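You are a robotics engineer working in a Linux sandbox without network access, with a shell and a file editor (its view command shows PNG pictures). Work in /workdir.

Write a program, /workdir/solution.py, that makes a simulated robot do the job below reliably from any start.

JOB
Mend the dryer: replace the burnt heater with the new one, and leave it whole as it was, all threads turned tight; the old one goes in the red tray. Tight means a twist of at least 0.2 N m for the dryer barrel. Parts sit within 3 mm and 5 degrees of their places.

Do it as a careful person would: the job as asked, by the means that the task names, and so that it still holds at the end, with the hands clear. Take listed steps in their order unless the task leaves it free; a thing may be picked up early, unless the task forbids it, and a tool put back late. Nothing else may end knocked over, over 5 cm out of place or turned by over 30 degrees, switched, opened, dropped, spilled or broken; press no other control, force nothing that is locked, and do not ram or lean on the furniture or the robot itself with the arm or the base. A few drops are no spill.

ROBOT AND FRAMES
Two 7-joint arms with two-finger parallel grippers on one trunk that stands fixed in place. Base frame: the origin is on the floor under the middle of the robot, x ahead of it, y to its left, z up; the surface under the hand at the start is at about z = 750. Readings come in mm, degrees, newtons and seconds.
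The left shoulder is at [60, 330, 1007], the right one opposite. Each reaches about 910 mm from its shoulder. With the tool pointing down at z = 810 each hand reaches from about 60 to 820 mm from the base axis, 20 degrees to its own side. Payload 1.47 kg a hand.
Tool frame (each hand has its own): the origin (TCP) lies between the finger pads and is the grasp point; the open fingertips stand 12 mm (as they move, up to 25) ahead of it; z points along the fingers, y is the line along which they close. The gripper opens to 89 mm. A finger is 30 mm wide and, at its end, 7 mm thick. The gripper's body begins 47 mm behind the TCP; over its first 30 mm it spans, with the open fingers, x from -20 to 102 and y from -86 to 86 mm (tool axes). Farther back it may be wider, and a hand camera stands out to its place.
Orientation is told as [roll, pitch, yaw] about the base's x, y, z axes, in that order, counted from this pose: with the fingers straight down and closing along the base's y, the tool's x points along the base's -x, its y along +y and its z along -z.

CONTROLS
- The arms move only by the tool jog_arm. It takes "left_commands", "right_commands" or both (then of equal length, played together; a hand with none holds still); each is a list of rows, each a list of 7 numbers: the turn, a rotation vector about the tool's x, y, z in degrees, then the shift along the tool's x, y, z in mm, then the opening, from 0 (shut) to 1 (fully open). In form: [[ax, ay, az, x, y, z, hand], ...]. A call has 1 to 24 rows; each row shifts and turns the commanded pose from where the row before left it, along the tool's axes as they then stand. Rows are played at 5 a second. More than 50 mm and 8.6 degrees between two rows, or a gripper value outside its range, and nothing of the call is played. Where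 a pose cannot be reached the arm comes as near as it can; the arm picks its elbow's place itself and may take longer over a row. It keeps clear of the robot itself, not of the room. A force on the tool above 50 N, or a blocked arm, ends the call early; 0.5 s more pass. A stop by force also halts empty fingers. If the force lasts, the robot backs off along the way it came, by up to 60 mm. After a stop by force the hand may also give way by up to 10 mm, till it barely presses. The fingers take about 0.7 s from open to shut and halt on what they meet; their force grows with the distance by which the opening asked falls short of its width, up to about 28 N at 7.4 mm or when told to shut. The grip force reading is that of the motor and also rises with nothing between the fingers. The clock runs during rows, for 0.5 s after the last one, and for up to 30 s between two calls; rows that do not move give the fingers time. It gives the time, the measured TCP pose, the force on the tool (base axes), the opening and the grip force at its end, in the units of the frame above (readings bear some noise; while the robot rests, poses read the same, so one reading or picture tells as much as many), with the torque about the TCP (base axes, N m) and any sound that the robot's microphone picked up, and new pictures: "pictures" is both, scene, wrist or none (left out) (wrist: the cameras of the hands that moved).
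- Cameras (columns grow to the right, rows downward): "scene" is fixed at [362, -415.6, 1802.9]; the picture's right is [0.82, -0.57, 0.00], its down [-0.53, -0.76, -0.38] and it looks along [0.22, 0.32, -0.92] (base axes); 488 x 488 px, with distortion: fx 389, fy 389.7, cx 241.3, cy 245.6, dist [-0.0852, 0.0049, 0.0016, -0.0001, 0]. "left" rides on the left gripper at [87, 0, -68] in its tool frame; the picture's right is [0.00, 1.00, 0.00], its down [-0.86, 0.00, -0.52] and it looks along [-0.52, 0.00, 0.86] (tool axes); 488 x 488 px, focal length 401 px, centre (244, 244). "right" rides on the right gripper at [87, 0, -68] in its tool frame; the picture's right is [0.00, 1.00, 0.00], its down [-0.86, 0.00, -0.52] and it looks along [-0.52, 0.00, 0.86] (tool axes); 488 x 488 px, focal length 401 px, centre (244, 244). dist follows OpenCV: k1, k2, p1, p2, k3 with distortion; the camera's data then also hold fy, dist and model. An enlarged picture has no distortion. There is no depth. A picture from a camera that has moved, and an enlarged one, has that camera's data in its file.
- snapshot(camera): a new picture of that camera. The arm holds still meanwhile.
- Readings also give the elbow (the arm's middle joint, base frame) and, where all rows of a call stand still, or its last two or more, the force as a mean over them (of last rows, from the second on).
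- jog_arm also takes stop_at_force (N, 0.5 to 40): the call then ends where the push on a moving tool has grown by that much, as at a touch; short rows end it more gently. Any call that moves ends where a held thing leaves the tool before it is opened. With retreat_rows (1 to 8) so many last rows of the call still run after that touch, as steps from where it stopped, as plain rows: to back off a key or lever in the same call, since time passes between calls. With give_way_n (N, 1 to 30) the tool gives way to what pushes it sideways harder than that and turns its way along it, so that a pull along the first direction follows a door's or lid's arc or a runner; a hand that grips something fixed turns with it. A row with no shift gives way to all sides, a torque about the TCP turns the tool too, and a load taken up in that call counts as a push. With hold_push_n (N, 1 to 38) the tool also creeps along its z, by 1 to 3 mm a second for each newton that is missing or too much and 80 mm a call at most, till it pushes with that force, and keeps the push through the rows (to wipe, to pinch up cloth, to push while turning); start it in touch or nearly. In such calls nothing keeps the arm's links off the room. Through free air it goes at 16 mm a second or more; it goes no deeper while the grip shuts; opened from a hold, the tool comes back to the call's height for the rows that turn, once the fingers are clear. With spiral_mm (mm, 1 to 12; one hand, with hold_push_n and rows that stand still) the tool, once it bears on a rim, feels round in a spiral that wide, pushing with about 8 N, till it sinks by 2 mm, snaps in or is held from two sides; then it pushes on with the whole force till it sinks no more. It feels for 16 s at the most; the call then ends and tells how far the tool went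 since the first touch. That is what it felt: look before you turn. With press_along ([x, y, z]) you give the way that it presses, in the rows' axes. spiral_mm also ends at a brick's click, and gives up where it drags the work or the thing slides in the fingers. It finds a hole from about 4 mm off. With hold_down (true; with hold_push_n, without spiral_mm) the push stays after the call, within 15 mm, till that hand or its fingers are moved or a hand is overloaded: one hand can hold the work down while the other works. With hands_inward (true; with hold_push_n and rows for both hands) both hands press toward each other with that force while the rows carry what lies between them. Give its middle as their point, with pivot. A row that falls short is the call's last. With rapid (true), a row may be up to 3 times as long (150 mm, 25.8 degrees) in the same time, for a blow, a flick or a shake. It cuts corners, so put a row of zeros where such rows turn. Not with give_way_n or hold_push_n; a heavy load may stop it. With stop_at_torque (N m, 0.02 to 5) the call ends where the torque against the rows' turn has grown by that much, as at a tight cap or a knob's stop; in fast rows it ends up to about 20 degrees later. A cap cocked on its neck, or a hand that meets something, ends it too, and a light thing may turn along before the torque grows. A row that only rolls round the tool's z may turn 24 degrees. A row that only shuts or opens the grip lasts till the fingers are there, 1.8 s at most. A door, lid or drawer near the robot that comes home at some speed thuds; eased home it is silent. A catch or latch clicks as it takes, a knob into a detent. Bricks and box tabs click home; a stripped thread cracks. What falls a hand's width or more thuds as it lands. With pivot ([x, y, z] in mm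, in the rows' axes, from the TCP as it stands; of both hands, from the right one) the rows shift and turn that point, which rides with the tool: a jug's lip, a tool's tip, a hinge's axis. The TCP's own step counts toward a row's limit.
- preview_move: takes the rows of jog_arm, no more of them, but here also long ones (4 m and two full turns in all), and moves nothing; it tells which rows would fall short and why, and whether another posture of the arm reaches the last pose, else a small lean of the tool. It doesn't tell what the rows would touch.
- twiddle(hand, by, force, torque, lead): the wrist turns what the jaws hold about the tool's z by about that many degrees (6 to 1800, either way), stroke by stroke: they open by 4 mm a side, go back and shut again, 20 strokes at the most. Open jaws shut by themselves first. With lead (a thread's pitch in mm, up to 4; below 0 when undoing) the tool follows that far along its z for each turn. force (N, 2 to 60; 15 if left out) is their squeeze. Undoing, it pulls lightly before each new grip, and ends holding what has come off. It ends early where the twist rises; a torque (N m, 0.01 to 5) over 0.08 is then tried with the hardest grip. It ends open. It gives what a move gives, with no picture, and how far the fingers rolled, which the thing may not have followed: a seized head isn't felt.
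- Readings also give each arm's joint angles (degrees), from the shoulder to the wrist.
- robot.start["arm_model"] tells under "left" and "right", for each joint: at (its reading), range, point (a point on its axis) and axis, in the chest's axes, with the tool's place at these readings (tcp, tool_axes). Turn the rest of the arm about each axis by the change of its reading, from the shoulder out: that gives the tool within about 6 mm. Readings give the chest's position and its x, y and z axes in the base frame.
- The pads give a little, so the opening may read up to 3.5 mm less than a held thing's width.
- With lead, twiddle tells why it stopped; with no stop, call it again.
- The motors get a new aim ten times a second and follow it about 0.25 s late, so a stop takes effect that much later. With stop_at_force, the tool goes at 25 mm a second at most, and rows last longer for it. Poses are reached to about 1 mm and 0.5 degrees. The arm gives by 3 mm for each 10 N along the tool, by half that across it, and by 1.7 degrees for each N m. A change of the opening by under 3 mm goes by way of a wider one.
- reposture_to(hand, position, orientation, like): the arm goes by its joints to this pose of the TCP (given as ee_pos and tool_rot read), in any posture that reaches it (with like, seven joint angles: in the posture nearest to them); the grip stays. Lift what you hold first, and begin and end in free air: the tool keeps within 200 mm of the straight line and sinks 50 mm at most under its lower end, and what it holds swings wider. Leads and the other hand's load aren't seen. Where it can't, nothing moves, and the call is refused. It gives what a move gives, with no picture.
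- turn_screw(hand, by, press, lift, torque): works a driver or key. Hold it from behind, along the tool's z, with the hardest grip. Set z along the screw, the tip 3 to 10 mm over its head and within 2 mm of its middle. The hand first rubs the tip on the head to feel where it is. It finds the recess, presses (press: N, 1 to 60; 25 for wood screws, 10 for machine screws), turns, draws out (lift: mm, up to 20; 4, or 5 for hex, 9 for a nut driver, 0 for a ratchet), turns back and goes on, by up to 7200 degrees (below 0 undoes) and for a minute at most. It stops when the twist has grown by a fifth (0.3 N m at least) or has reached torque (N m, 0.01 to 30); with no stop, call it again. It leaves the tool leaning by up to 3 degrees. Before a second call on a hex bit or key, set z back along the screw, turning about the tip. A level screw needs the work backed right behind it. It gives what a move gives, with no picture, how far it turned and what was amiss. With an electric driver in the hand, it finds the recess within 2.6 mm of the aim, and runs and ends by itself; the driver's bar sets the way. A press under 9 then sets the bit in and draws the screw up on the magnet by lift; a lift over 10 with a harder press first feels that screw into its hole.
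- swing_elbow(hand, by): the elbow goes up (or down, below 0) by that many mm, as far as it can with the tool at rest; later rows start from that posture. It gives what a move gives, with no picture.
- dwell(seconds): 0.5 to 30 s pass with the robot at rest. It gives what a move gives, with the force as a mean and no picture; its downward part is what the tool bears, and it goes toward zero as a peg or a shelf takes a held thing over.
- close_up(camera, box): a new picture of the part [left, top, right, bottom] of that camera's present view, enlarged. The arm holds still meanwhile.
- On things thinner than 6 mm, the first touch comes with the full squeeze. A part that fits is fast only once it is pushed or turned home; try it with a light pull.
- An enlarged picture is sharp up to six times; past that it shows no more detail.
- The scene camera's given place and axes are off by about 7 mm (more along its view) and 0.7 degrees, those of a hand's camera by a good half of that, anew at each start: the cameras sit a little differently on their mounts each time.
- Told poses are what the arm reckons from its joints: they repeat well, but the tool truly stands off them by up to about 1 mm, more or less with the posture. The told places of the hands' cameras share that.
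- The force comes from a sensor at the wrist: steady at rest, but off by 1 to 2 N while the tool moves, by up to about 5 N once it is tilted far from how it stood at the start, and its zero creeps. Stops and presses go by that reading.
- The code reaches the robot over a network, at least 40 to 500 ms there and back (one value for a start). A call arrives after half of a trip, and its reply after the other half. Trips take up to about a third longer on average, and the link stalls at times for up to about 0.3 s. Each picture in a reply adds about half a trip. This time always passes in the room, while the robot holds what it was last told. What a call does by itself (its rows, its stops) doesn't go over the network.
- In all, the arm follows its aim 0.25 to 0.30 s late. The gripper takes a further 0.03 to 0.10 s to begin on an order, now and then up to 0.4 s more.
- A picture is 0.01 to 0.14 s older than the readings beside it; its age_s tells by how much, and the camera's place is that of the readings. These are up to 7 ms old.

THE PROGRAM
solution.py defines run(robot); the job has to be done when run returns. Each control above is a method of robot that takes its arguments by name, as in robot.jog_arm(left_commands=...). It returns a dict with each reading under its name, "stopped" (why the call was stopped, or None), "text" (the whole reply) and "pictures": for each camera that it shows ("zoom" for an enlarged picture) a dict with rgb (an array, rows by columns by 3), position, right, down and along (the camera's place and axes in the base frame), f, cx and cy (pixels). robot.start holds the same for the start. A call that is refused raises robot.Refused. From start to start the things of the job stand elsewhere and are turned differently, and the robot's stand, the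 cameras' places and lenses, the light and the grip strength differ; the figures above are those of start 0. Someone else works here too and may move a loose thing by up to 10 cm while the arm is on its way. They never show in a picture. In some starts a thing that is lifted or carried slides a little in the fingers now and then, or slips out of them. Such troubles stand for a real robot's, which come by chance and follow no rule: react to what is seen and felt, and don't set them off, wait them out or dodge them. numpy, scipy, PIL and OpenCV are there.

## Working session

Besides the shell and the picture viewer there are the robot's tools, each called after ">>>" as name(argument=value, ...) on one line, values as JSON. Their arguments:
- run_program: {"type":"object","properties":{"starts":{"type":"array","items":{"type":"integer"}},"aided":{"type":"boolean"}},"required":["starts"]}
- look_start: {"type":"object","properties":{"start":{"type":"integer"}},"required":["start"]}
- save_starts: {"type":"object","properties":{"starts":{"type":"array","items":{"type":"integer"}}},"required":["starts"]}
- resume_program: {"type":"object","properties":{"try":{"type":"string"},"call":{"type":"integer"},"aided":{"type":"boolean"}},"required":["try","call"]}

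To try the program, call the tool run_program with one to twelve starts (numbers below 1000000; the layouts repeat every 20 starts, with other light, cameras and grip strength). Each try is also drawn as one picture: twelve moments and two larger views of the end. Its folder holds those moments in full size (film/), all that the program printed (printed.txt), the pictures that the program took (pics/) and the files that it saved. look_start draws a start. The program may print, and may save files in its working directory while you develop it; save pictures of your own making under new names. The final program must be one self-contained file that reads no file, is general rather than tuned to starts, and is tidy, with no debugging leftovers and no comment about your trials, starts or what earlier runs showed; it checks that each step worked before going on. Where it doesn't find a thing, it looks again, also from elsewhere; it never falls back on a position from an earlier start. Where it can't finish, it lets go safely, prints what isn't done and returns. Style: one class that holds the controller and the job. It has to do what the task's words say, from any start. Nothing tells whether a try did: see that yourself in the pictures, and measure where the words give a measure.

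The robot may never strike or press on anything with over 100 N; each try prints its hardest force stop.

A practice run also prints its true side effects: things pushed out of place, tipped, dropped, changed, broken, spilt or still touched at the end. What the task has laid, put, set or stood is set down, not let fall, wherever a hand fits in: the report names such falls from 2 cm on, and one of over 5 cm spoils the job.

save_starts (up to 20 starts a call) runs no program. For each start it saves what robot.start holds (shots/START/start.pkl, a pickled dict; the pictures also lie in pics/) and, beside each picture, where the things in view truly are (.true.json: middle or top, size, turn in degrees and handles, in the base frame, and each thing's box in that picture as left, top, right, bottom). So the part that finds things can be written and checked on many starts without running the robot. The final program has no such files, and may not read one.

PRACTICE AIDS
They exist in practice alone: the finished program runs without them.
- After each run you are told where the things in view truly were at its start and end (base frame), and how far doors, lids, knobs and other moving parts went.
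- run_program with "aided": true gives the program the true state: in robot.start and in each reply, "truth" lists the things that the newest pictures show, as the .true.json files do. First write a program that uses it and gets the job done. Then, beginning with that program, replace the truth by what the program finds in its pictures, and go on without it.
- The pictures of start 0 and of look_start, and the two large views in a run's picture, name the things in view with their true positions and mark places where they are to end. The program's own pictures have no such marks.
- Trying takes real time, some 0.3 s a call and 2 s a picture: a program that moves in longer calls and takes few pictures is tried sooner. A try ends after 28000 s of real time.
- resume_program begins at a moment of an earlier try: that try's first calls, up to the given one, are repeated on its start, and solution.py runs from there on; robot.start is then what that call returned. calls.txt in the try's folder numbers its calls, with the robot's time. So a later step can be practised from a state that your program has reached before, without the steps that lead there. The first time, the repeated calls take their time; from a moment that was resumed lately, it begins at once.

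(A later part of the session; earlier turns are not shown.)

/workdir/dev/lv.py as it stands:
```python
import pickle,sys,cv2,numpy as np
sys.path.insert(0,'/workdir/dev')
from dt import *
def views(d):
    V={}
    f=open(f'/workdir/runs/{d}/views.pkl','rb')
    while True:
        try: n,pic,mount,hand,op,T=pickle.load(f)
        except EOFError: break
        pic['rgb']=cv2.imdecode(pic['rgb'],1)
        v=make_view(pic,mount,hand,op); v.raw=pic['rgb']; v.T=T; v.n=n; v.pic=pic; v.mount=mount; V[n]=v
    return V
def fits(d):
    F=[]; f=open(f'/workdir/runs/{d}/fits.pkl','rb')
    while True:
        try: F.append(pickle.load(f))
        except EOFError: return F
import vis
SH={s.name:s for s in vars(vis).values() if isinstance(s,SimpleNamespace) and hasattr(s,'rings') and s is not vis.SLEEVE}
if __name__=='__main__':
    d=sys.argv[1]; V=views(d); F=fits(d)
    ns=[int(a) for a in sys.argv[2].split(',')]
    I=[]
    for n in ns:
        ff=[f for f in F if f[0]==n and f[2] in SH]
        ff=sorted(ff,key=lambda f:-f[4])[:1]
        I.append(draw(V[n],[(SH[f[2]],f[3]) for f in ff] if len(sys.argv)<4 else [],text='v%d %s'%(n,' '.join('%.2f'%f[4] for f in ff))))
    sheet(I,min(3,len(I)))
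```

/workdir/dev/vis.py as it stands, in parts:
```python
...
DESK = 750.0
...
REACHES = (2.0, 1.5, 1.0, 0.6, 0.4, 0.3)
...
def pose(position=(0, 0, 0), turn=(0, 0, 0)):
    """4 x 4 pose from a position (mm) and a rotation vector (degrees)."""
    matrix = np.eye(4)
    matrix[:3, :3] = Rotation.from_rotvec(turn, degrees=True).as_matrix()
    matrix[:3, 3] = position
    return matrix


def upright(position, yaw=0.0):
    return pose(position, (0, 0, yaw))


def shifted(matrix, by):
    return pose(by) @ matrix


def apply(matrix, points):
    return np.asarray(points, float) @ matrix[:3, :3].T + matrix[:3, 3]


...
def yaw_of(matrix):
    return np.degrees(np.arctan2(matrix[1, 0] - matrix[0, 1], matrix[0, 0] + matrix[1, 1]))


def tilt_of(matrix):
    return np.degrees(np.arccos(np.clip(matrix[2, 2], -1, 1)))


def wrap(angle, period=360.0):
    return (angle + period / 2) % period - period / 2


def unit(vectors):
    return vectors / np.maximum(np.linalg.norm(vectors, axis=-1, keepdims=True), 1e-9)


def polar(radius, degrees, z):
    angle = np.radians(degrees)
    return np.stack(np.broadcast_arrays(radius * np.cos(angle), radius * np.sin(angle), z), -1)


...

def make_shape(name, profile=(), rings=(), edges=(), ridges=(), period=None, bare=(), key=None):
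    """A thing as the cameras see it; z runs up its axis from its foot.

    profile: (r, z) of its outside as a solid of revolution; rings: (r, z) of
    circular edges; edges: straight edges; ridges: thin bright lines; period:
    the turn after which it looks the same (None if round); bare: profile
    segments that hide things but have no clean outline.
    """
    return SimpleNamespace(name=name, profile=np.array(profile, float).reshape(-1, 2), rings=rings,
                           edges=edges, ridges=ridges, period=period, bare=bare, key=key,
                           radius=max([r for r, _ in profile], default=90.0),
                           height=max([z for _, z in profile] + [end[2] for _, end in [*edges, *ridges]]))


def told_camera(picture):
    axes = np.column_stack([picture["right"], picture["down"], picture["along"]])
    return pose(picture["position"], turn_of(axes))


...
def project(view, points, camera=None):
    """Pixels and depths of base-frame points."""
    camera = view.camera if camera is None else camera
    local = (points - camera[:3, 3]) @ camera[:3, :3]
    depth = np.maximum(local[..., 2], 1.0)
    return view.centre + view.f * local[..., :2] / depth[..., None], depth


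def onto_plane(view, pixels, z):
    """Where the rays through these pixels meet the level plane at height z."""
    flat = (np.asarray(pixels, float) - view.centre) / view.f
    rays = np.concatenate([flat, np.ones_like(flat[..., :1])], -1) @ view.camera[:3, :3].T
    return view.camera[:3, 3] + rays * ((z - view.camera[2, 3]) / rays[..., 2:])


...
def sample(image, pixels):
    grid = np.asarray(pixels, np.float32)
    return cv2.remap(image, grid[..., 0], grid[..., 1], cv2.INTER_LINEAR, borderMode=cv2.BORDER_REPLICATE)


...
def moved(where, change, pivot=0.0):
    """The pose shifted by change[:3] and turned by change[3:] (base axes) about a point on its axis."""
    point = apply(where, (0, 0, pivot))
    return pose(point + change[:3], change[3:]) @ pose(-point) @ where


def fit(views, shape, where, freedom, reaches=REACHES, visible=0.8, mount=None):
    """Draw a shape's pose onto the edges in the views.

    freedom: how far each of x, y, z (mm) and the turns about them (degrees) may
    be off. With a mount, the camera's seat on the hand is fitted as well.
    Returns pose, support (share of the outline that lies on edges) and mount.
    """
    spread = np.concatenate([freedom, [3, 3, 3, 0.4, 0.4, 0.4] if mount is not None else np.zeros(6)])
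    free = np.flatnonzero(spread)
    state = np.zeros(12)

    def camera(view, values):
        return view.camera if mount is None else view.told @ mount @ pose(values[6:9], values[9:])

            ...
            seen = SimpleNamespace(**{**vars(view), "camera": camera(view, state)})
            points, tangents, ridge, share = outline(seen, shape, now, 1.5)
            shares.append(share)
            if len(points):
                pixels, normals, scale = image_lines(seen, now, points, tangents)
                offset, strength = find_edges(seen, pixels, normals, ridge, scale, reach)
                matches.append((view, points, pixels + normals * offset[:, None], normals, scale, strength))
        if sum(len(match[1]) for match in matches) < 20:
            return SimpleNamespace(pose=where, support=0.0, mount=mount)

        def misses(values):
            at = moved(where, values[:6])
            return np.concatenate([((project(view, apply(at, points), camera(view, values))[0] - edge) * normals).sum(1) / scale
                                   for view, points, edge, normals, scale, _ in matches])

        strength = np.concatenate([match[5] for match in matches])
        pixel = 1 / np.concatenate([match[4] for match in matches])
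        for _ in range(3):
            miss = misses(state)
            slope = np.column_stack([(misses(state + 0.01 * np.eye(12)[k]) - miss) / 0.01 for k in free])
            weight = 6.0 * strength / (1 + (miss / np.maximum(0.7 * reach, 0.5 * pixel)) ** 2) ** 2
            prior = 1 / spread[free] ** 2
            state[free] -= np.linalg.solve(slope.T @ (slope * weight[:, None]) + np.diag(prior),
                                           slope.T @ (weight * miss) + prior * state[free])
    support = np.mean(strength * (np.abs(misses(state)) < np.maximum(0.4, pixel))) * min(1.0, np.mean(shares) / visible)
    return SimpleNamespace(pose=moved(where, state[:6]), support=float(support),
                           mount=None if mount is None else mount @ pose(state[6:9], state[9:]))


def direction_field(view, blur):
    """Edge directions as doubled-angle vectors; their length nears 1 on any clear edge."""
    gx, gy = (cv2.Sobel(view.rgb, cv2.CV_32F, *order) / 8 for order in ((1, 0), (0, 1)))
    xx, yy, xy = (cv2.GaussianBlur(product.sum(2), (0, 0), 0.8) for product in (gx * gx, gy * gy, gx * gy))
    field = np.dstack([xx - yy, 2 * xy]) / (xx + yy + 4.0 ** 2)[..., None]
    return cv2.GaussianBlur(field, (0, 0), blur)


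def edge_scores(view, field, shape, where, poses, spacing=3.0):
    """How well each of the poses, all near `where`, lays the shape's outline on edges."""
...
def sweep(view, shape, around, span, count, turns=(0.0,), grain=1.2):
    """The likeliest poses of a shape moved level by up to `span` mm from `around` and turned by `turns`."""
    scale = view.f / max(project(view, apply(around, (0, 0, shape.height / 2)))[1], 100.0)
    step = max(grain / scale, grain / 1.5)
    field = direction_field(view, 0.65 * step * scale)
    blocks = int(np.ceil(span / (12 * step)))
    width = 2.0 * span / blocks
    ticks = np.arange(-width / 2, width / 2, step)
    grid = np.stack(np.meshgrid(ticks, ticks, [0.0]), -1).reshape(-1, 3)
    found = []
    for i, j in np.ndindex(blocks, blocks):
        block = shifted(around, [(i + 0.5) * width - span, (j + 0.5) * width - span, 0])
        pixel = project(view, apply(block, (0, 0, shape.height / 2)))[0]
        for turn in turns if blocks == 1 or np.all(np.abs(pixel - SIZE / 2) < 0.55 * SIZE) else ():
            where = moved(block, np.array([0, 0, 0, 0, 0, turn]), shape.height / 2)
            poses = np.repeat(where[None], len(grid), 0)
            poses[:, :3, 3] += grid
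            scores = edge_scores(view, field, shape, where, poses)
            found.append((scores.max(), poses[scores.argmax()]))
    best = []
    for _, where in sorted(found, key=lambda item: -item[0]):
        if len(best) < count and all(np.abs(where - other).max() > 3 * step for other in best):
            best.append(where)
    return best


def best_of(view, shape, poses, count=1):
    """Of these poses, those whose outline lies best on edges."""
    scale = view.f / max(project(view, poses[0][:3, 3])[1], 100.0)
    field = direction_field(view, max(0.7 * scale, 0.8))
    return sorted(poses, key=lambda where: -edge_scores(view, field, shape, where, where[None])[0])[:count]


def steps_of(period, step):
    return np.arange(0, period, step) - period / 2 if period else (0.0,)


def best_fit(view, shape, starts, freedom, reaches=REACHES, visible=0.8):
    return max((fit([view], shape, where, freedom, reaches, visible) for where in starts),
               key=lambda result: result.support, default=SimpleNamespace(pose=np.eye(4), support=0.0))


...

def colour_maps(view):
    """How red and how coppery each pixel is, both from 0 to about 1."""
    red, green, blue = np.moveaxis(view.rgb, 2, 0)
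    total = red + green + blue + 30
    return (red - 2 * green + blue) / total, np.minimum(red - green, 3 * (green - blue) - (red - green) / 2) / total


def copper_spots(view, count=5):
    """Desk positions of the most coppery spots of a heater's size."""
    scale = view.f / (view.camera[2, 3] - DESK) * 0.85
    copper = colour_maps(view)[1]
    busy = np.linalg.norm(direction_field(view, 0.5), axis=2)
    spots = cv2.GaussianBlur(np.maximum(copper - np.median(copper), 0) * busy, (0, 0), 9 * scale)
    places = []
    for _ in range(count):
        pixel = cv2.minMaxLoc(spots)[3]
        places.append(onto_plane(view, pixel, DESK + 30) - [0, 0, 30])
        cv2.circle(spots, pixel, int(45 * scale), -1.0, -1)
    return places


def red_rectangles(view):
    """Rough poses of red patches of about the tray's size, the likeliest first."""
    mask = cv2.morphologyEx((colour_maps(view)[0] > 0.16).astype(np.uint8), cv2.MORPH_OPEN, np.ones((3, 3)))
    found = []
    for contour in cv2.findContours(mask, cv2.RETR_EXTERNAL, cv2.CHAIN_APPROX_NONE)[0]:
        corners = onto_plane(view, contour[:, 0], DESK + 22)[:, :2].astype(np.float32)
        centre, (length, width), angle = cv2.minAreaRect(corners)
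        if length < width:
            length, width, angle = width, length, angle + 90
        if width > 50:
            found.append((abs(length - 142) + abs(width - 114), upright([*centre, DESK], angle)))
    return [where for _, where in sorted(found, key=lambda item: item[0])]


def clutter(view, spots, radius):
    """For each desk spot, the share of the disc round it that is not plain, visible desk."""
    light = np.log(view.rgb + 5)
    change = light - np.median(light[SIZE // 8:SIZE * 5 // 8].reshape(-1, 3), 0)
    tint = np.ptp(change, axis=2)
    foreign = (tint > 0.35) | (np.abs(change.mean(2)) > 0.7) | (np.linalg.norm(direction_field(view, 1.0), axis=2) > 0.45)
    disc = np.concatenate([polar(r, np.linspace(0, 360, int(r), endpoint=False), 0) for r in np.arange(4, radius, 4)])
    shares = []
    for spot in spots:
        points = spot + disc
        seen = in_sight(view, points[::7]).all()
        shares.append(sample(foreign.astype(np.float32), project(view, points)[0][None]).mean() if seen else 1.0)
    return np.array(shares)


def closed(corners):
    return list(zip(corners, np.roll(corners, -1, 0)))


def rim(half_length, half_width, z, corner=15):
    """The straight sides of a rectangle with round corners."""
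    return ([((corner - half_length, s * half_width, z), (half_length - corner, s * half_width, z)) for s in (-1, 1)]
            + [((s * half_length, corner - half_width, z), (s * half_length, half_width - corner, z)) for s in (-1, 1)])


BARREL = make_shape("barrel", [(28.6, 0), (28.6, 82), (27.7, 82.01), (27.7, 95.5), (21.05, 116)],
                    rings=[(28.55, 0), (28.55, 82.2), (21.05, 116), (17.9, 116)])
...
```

```bash
cd /workdir/dev; cp vis.py vis_v1.py; cp job.py job_v1.py; cp hook.py hook_v1.py; python - <<'EOF'
s=open('vis.py').read()

s=s.replace('''def wrap(angle, period=360.0):
    return (angle + period / 2) % period - period / 2
''','''def wrap(angle, period):
    return (angle + period / 2) % period - period / 2


def apart(first, second):
    """Level distance between two poses."""
    return np.linalg.norm(first[:2, 3] - second[:2, 3])
''')

a=s.index('def make_shape'); b=s.index('def told_camera')
s=s[:a]+'''def make_shape(name, profile=(), rings=(), edges=(), ridges=(), period=None, bare=(), key=None, **facts):
    """A thing as the cameras see it; z runs up its axis from its foot.

    profile: (r, z) of its outside as a solid of revolution; rings: (r, z) of
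    circular edges; edges: straight edges; ridges: thin bright lines; period:
    the turn after which it looks the same (None if round); bare: profile
    segments that hide things but have no clean outline; key: the shape of its
    top, which looks much the same when it leans.
    """
    return SimpleNamespace(name=name, profile=np.array(profile, float).reshape(-1, 2), rings=rings,
                           edges=edges, ridges=ridges, period=period, bare=bare, key=key,
                           radius=max([r for r, _ in [*profile, *rings]], default=90.0),
                           height=max([z for _, z in [*profile, *rings]] + [end[2] for _, end in [*edges, *ridges]]),
                           **facts)


def hull(shape, where, margin=0.0):
    """Points on the two rims of a cylinder round a shape."""
    rims = [polar(shape.radius + margin, np.arange(0, 360, 20), z) for z in (-margin / 2, shape.height + margin / 2)]
    return apply(where, np.concatenate(rims))


def middle_of(shape, where):
    return apply(where, (0, 0, shape.height / 2))


def lying(shape):
    """The pose of a part that lies on its side on the desk."""
    shoulder = shape.profile[shape.profile[:, 1] > shape.height / 2, 0].max()
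    return pose((0, 0, DESK + shape.radius), (0, 90 + np.degrees((shape.radius - shoulder) / shape.height), 0))


def lies(where):
    return tilt_of(where) > 45


'''+s[b:]

s=s.replace('''    Returns pose, support (share of the outline that lies on edges) and mount.''','''    Returns shape, pose, support (share of the outline that lies on edges) and mount.''')
s=s.replace("return SimpleNamespace(pose=where, support=0.0, mount=mount)","return SimpleNamespace(shape=shape, pose=where, support=0.0, mount=mount)")
s=s.replace("    return SimpleNamespace(pose=moved(where, state[:6]), support=float(support),","    return SimpleNamespace(shape=shape, pose=moved(where, state[:6]), support=float(support),")
s=s.replace("project(view, apply(around, (0, 0, shape.height / 2)))[1]","project(view, middle_of(shape, around))[1]").replace("project(view, apply(block, (0, 0, shape.height / 2)))[0]","project(view, middle_of(shape, block))[0]")

a=s.index('def best_fit'); b=s.index('def colour_maps')
s=s[:a]+'''def likeliest(fits):
    return max(fits, key=lambda found: found.support, default=SimpleNamespace(pose=np.eye(4), support=0.0))


def best_fit(view, shape, starts, freedom, reaches=REACHES, visible=0.8):
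    return likeliest(fit([view], shape, where, freedom, reaches, visible) for where in starts)


def best_spin(view, shape, where):
    """The pose, turned about its own axis to where the shape fits best."""
    return best_of(view, shape, [where @ upright((0, 0, 0), turn) for turn in steps_of(shape.period, 4)])[0]


def find_standing(view, shape, guess, span):
    """Fit a shape that stands upright within `span` mm of the guess."""
    around = upright(guess[:3, 3], yaw_of(guess))
    if shape.period == 180:
        starts = [best_spin(view, shape, where) for where in sweep(view, shape.key, around, span, 3)]
    else:
        starts = sweep(view, shape.key if shape.ridges else shape, around, span, 3, steps_of(shape.period, 6))
    return best_fit(view, shape, starts, [3, 3, 2, 0, 0, 4 if shape.period else 0])


def find_leaning(view, shape, guess, span):
    """Fit a part that stands near the guess, perhaps with one side on something."""
    key, spin = shape.key, 4 if shape.period else 0
    around = upright(apply(guess, (0, 0, shape.height)) - (0, 0, shape.height), yaw_of(guess))
    tops = sweep(view, key, around, span, 3, steps_of(key.period, 6))
    top = best_fit(view, key, tops, [3, 3, 3, 0, 0, spin if key.period else 0], (1.0, 0.6, 0.4))
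    if not top.support:
        return top
    top = top.pose if key.period else best_spin(view, shape, top.pose)
    ray = unit(apply(top, (0, 0, shape.height)) - view.camera[:3, 3])
    leans = [(a, b) for a in range(-21, 22, 3) for b in range(-21, 22, 3) if np.hypot(a, b) < 22]
    poses = [moved(top, np.array([*(ray * depth), a, b, 0]), shape.height) for a, b in leans for depth in (-4, 0, 4)]
    starts = best_of(view, shape, poses, 5) + [shifted(top, ray * depth) for depth in (-4, 0, 4)]
    starts += sweep(view, shape, guess, span, 2)
    return best_fit(view, shape, starts, [3, 3, 4, 5, 5, spin], (1.5, 1.0, 1.0, 0.6, 0.4, 0.3))


def find_lying(view, shape, guess, span):
    """Fit a part that lies on its side near the guess, with either end foremost."""
    starts = []
    for spin in steps_of(shape.period, 15):
        for end in (0, 180):
            starts += sweep(view, shape, guess @ upright((0, 0, 0), spin), span, 2, end + np.arange(-12, 13, 6))
    return best_fit(view, shape, best_of(view, shape, starts, 5) if starts else [], [3, 3, 3, 4, 4, 5])


def find_near(view, shape, guess, span, loose):
    """Fit a shape near the guess; a loose part may lean, or stand on something low."""
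    if lies(guess):
        return find_lying(view, shape, guess, span)
    found = find_standing(view, shape, guess, span)
    if loose and (found.support < 0.75 or shape.ridges):
        leaning = find_leaning(view, shape, guess, span)
        if leaning.support > found.support + 0.03:
            return leaning
    return found


def find_held(view, shape, guess):
    """Fit a part in the fingers, where it may have slid along them or swung about the pads."""
    scale = view.f / project(view, guess[:3, 3])[1]
    field = direction_field(view, max(0.7 * scale, 0.8))
    in_hand, found = np.linalg.inv(view.hand) @ guess, []
    for swing in range(-15, 16, 3):
        for slide in range(-6, 42, 6):
            around = view.hand @ pose((0, 0, -slide)) @ pose(turn=(0, swing, 0)) @ in_hand
            offsets = np.stack(np.meshgrid(np.arange(-5, 5.1), [-1, 0, 1], np.arange(-3, 3.0)), -1).reshape(-1, 3)
            poses = np.repeat(around[None], len(offsets), 0)
            poses[:, :3, 3] += offsets @ view.hand[:3, :3].T
            scores = edge_scores(view, field, shape, around, poses)
            found.append((scores.max(), poses[scores.argmax()]))
    starts = [guess] + [where for _, where in sorted(found, key=lambda item: -item[0])[:3]]
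    if shape.period == 60:
        starts += [best_spin(view, shape, where) for where in starts[:2]]
    return best_fit(view, shape, starts, [3, 3, 3, 3, 3, 3 if shape.period == 60 else 0], (1.0, 0.8, 0.6, 0.4, 0.3), 0.3)


'''+s[b:]

a=s.index('def red_rectangles'); b=s.index('def clutter')
s=s[:a]+'''def find_tray(view):
    """Fit the tray to the red patches that are most nearly of its size."""
    mask = cv2.morphologyEx((colour_maps(view)[0] > 0.16).astype(np.uint8), cv2.MORPH_OPEN, np.ones((3, 3)))
    patches = []
    for contour in cv2.findContours(mask, cv2.RETR_EXTERNAL, cv2.CHAIN_APPROX_NONE)[0]:
        corners = onto_plane(view, contour[:, 0], DESK + 22)[:, :2].astype(np.float32)
        centre, (length, width), angle = cv2.minAreaRect(corners)
        if length < width:
            length, width, angle = width, length, angle + 90
        if width > 50:
            patches.append((abs(length - 142) + abs(width - 114), upright([*centre, DESK], angle)))
    starts = [where for _, where in sorted(patches, key=lambda item: item[0])[:2]]
    return best_fit(view, TRAY, starts, [5, 5, 0, 0, 0, 5], (5, 4, 3, 2, 1, 0.6))


def rough_poses(view, shape, attitude):
    """The likeliest places of a part in a wide view, given its height and whether it stands or lies."""
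    def placed(point):
        return shifted(attitude, (point - middle_of(shape, attitude)) * [1, 1, 0])

    turns = np.arange(0, 360, 10) if lies(attitude) else steps_of(shape.period if shape.period == 60 else None, 10)
    if shape is not HEATER:
        centre = onto_plane(view, view.centre + (0, -40), attitude[2, 3])
        return sweep(view, shape, placed(centre), 320, 5, turns, 2.2)
    if lies(attitude):
        return [where for spot in copper_spots(view, 3) for where in sweep(view, shape, placed(spot), 24, 2, turns)]
    return [placed(spot) for spot in copper_spots(view, 5)]


def flange_is_down(view, seat):
    """Whether the burnt heater's dark flange lies on the light neck of the dryer."""
    toward = view.camera[:3, 3] - seat
    angles = np.degrees(np.arctan2(toward[1], toward[0])) + np.arange(-30, 31, 5)
    flange, neck = (sample(view.rgb, project(view, seat + polar(r, angles, z))[0][None]).mean()
                    for r, z in ((23.5, 2.5), (24.5, -5)))
    return flange < 0.55 * neck


'''+s[b:]
s=s.replace("def copper_spots(view, count=5):","def copper_spots(view, count):")

a=s.index('BARREL = make_shape')
s=s[:a]+'''def bars(z):
    return [((-9, 4.6 * bar + side, z), (9, 4.6 * bar + side, z)) for bar in range(-2, 3) for side in (-1.07, 1.07)]


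def top_rings(*rings):
    return make_shape("top", rings=rings)


# A part's facts: the height of its foot on the dryer, how far above its foot it is held, and its width there.
BARREL = make_shape("barrel", [(28.6, 0), (28.6, 82), (27.7, 82.01), (27.7, 95.5), (21.05, 116)],
                    rings=[(28.55, 0), (28.55, 82.2), (21.05, 116), (17.9, 116)],
                    key=top_rings((21.05, 116), (17.9, 116)), seat=DESK + 54, hold=76, width=57)
# The heat shield with the grille on it, the same without, and the grille alone.
SHIELD = make_shape("heat shield", [(23.6, 0), (23.6, 54.6), (23.4, 54.61), (23.4, 64.7)],
                    rings=[(23.6, 0), (23.5, 54.6), (23.4, 64.7), (17, 64.7)], edges=bars(65), period=180,
                    key=top_rings((23.4, 64.7), (17, 64.7)), seat=DESK + 67, hold=29, width=47)
TUBE = make_shape("heat shield", [(23.6, 0), (23.6, 54.8)], rings=[(23.6, 0), (23.6, 54.8), (20.6, 54.8)],
                  key=top_rings((23.6, 54.8), (20.6, 54.8)), seat=DESK + 67, hold=29, width=47)
GRILLE = make_shape("grille", [(20.2, 0), (20.2, 5.8), (23.4, 5.81), (23.4, 15.9)],
                    rings=[(23.4, 5.8), (23.4, 15.9), (17, 15.9)], edges=bars(16.2), period=180, bare=(0,),
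                    key=top_rings((23.4, 15.9), (17, 15.9)), seat=DESK + 116, hold=30, width=47)
STAR = [(polar(3, a, 48), polar(18.5, a, 48)) for a in range(0, 360, 60)]
FINS = [(polar(19, a, 12), polar(19, a, 47)) for a in range(0, 360, 60)]
HEATER = make_shape("new heater", [(23.5, 0), (23.5, 3), (19.8, 3.01), (19.8, 10), (18, 10.01), (18, 47.9)],
                    rings=[(23.5, 0), (23.5, 3), (19.8, 3), (19.8, 10)], ridges=STAR + FINS, period=60, bare=(2, 4),
                    key=make_shape("top", ridges=STAR, period=60), seat=DESK + 64, hold=37, width=38)
BURNT = make_shape("burnt heater", HEATER.profile, rings=[(23.5, 0)], edges=STAR + FINS, period=60, bare=(2, 4),
                   key=make_shape("top", edges=STAR, period=60), seat=DESK + 64, hold=37, width=38)
BODY = make_shape("dryer body", [(33, -45), (33, -17), (24.5, -10), (24.5, -0.01), (9, 0), (9, 12), (7, 14)],
                  rings=[(9, 12), (7, 14)], period=36, bare=(0, 1, 2, 5), seat=DESK + 64,
                  edges=[edge for a in range(0, 360, 36)
                         for edge in closed(polar(16, a, 0) + polar(3.6, np.arange(0, 360, 30), 0))])
TRAY = make_shape("red tray", edges=rim(70, 55, 30) + rim(67, 52, 30), period=180)
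JIG = make_shape("jig", edges=closed([(-60, -60, 8), (150, -60, 8), (150, 60, 8), (-60, 60, 8)]), period=360)
'''
open('vis.py','w').write(s)
EOF
sed -i 's/ and s is not vis.SLEEVE}/ and s is not vis.TUBE}; SH["tube"]=vis.TUBE/' lv.py
cat > t11.py <<'EOF'
from lv import *
import glob,os,time
# flange check
for d in ['013_start0','013_start1']+[os.path.basename(x) for x in sorted(glob.glob('/workdir/runs/015_*'))]:
    V=views(d); F=fits(d)
    ns=[f[0] for f in F if f[1]=='find_held' and f[2]=='heat shield']
    P=[f[3] for f in F if f[1]=='find_standing' and f[2]=='heat shield'][0]
    v=V[ns[1]-1]; seat=np.array([*P[:2,3],814]); toward=v.camera[:3,3]-seat
    ang=np.degrees(np.arctan2(toward[1],toward[0]))+np.arange(-30,31,5)
    g=lambda r,z: sample(v.rgb,project(v,seat+polar(r,ang,z))[0][None]).mean()
    out='%s flange %.2f'%(d,g(23.5,2.5)/g(24.5,-5))
    # re-run all the standing fits with the new code
    for n,fn,name,P,s in F:
        if fn=='find_standing' and name in('heat shield','new heater','burnt heater') and n>12:
            t=time.time(); r=find_near(V[n],SH[name],shifted(P,(4,-3,0)) if not(d=='015_start39' and n==35) else [f[3] for f in F if f[2]=='new heater'][0],16,P[2,3]<800)
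            out+=' |%s %.2f/%.2f %.1f t%.0f y%.0f'%(name[:4],s,r.support,np.linalg.norm(r.pose[:3,3]-P[:3,3]),tilt_of(r.pose),wrap(yaw_of(r.pose)-yaw_of(P),SH[name].period))
    print(out)
V=views('013_start1')
for n in (18,21,22):
    for sh in (SHIELD,TUBE):
        r=find_standing(V[n],sh,upright((480,-85,817)),16); print(n,sh.height,r.support,r.pose[:3,3])
EOF
python t11.py
```

```text
013_start0 flange 0.16 |heat 0.87/0.87 0.0 t0 y0 |burn 0.75/0.75 0.0 t0 y0 |burn 0.77/0.76 0.0 t0 y0 |new  0.77/0.77 0.1 t15 y0 |new  0.75/0.76 0.0 t15 y-0 |new  0.78/0.78 0.0 t0 y-0 |new  0.77/0.77 0.0 t0 y-0 |heat 0.78/0.78 0.1 t0 y-0 |heat 0.77/0.77 0.0 t0 y0
013_start1 flange 0.67 |heat 0.85/0.85 0.0 t0 y0
015_start22 flange 0.17 |heat 0.88/0.88 0.0 t0 y0 |burn 0.71/0.76 0.4 t0 y3 |burn 0.83/0.83 0.0 t0 y-0 |new  0.87/0.87 0.0 t0 y0 |new  0.79/0.79 0.0 t0 y0 |new  0.76/0.76 0.0 t0 y-0 |heat 0.91/0.91 0.0 t0 y0 |heat 0.86/0.86 0.0 t0 y0
015_start23 flange 0.20 |heat 0.87/0.87 0.0 t0 y0 |burn 0.78/0.78 0.2 t0 y0 |burn 0.83/0.84 0.0 t0 y0 |new  0.82/0.82 0.2 t0 y-0 |new  0.76/0.76 0.0 t0 y-0 |new  0.77/0.77 0.0 t0 y-0 |heat 0.88/0.88 0.0 t0 y0 |heat 0.87/0.88 0.0 t0 y0
015_start24 flange 0.15 |heat 0.86/0.86 0.0 t0 y0 |burn 0.74/0.73 0.1 t0 y0 |burn 0.77/0.78 0.2 t0 y-0 |new  0.80/0.81 0.2 t0 y0 |new  0.81/0.81 0.1 t0 y0 |new  0.81/0.81 0.0 t0 y-0 |new  0.73/0.73 0.0 t0 y0 |heat 0.85/0.85 0.1 t0 y0 |heat 0.77/0.77 0.1 t0 y0
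015_start25 flange 0.18 |heat 0.88/0.88 0.0 t0 y0 |burn 0.81/0.81 0.0 t0 y-0 |burn 0.83/0.83 0.0 t0 y-0 |new  0.81/0.81 0.4 t0 y0 |new  0.76/0.76 0.0 t0 y0 |new  0.78/0.78 0.0 t0 y0 |heat 0.90/0.90 0.0 t0 y0 |heat 0.87/0.87 0.0 t0 y0
015_start26 flange 0.15 |heat 0.88/0.88 0.0 t0 y0 |burn 0.80/0.79 0.1 t0 y0 |burn 0.81/0.81 0.3 t0 y-0 |new  0.84/0.84 0.1 t0 y-0 |new  0.85/0.85 0.0 t0 y-0 |new  0.79/0.78 0.0 t0 y-0 |new  0.78/0.78 0.0 t0 y0 |heat 0.89/0.89 0.1 t0 y0 |heat 0.86/0.86 0.0 t0 y0
015_start27 flange 0.14 |heat 0.87/0.87 0.0 t0 y-0 |burn 0.73/0.74 0.1 t0 y0 |burn 0.78/0.79 0.3 t0 y0 |new  0.86/0.85 0.0 t0 y-0
015_start28 flange 0.19 |heat 0.86/0.86 0.0 t0 y0 |burn 0.77/0.78 0.1 t0 y0 |burn 0.82/0.82 0.0 t0 y-0 |new  0.76/0.75 0.1 t10 y-0 |new  0.76/0.76 0.0 t0 y0 |new  0.77/0.77 0.0 t0 y0 |heat 0.90/0.90 0.0 t0 y0 |heat 0.86/0.86 0.0 t0 y0
015_start29 flange 0.16 |heat 0.86/0.87 0.0 t0 y0 |burn 0.76/0.76 0.1 t0 y0 |burn 0.80/0.79 0.0 t0 y-0 |new  0.72/0.72 0.1 t0 y0 |new  0.78/0.78 0.0 t0 y0 |new  0.75/0.75 0.0 t0 y0 |heat 0.83/0.82 0.1 t0 y-0 |heat 0.79/0.79 0.0 t0 y0
015_start30 flange 0.20 |heat 0.88/0.88 0.1 t0 y0 |burn 0.74/0.80 0.9 t0 y3 |burn 0.82/0.82 0.0 t0 y-0 |new  0.57/0.81 0.1 t17 y6 |new  0.78/0.78 0.0 t0 y-0 |new  0.72/0.72 0.0 t0 y-0 |heat 0.87/0.87 0.1 t0 y0 |heat 0.86/0.86 0.1 t0 y0
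015_start36 flange 0.16 |heat 0.86/0.85 0.0 t0 y0 |burn 0.76/0.76 0.0 t0 y-0 |burn 0.78/0.78 0.1 t0 y-0 |new  0.84/0.84 0.2 t0 y-0 |new  0.85/0.85 0.1 t0 y0 |new  0.79/0.79 0.0 t0 y0 |new  0.75/0.75 0.0 t0 y-0 |heat 0.87/0.87 0.0 t0 y0 |heat 0.87/0.87 0.0 t0 y0
015_start37 flange 0.15 |heat 0.87/0.87 0.0 t0 y0 |burn 0.75/0.75 0.0 t0 y-0 |burn 0.84/0.83 0.0 t0 y-0 |new  0.85/0.86 0.2 t0 y0 |new  0.77/0.77 0.0 t0 y-0 |new  0.77/0.77 0.0 t0 y-0 |heat 0.84/0.84 0.0 t0 y0
015_start39 flange 0.16 |heat 0.86/0.86 0.0 t0 y0 |burn 0.78/0.79 0.0 t0 y-0 |burn 0.76/0.76 0.1 t0 y-0 |new  0.59/0.83 25.8 t14 y-6
18 65 0.8520769476890564 [479.04 -86.78 816.66]
18 54.8 0.5714033842086792 [479.3  -86.82 816.14]
21 65 0.4354389011859894 [479.19 -85.89 813.9 ]
21 54.8 0.8794608116149902 [479.39 -85.94 817.12]
22 65 0.4405721426010132 [479.48 -85.98 816.47]
22 54.8 0.9213571548461914 [479.57 -86.   817.01]
```

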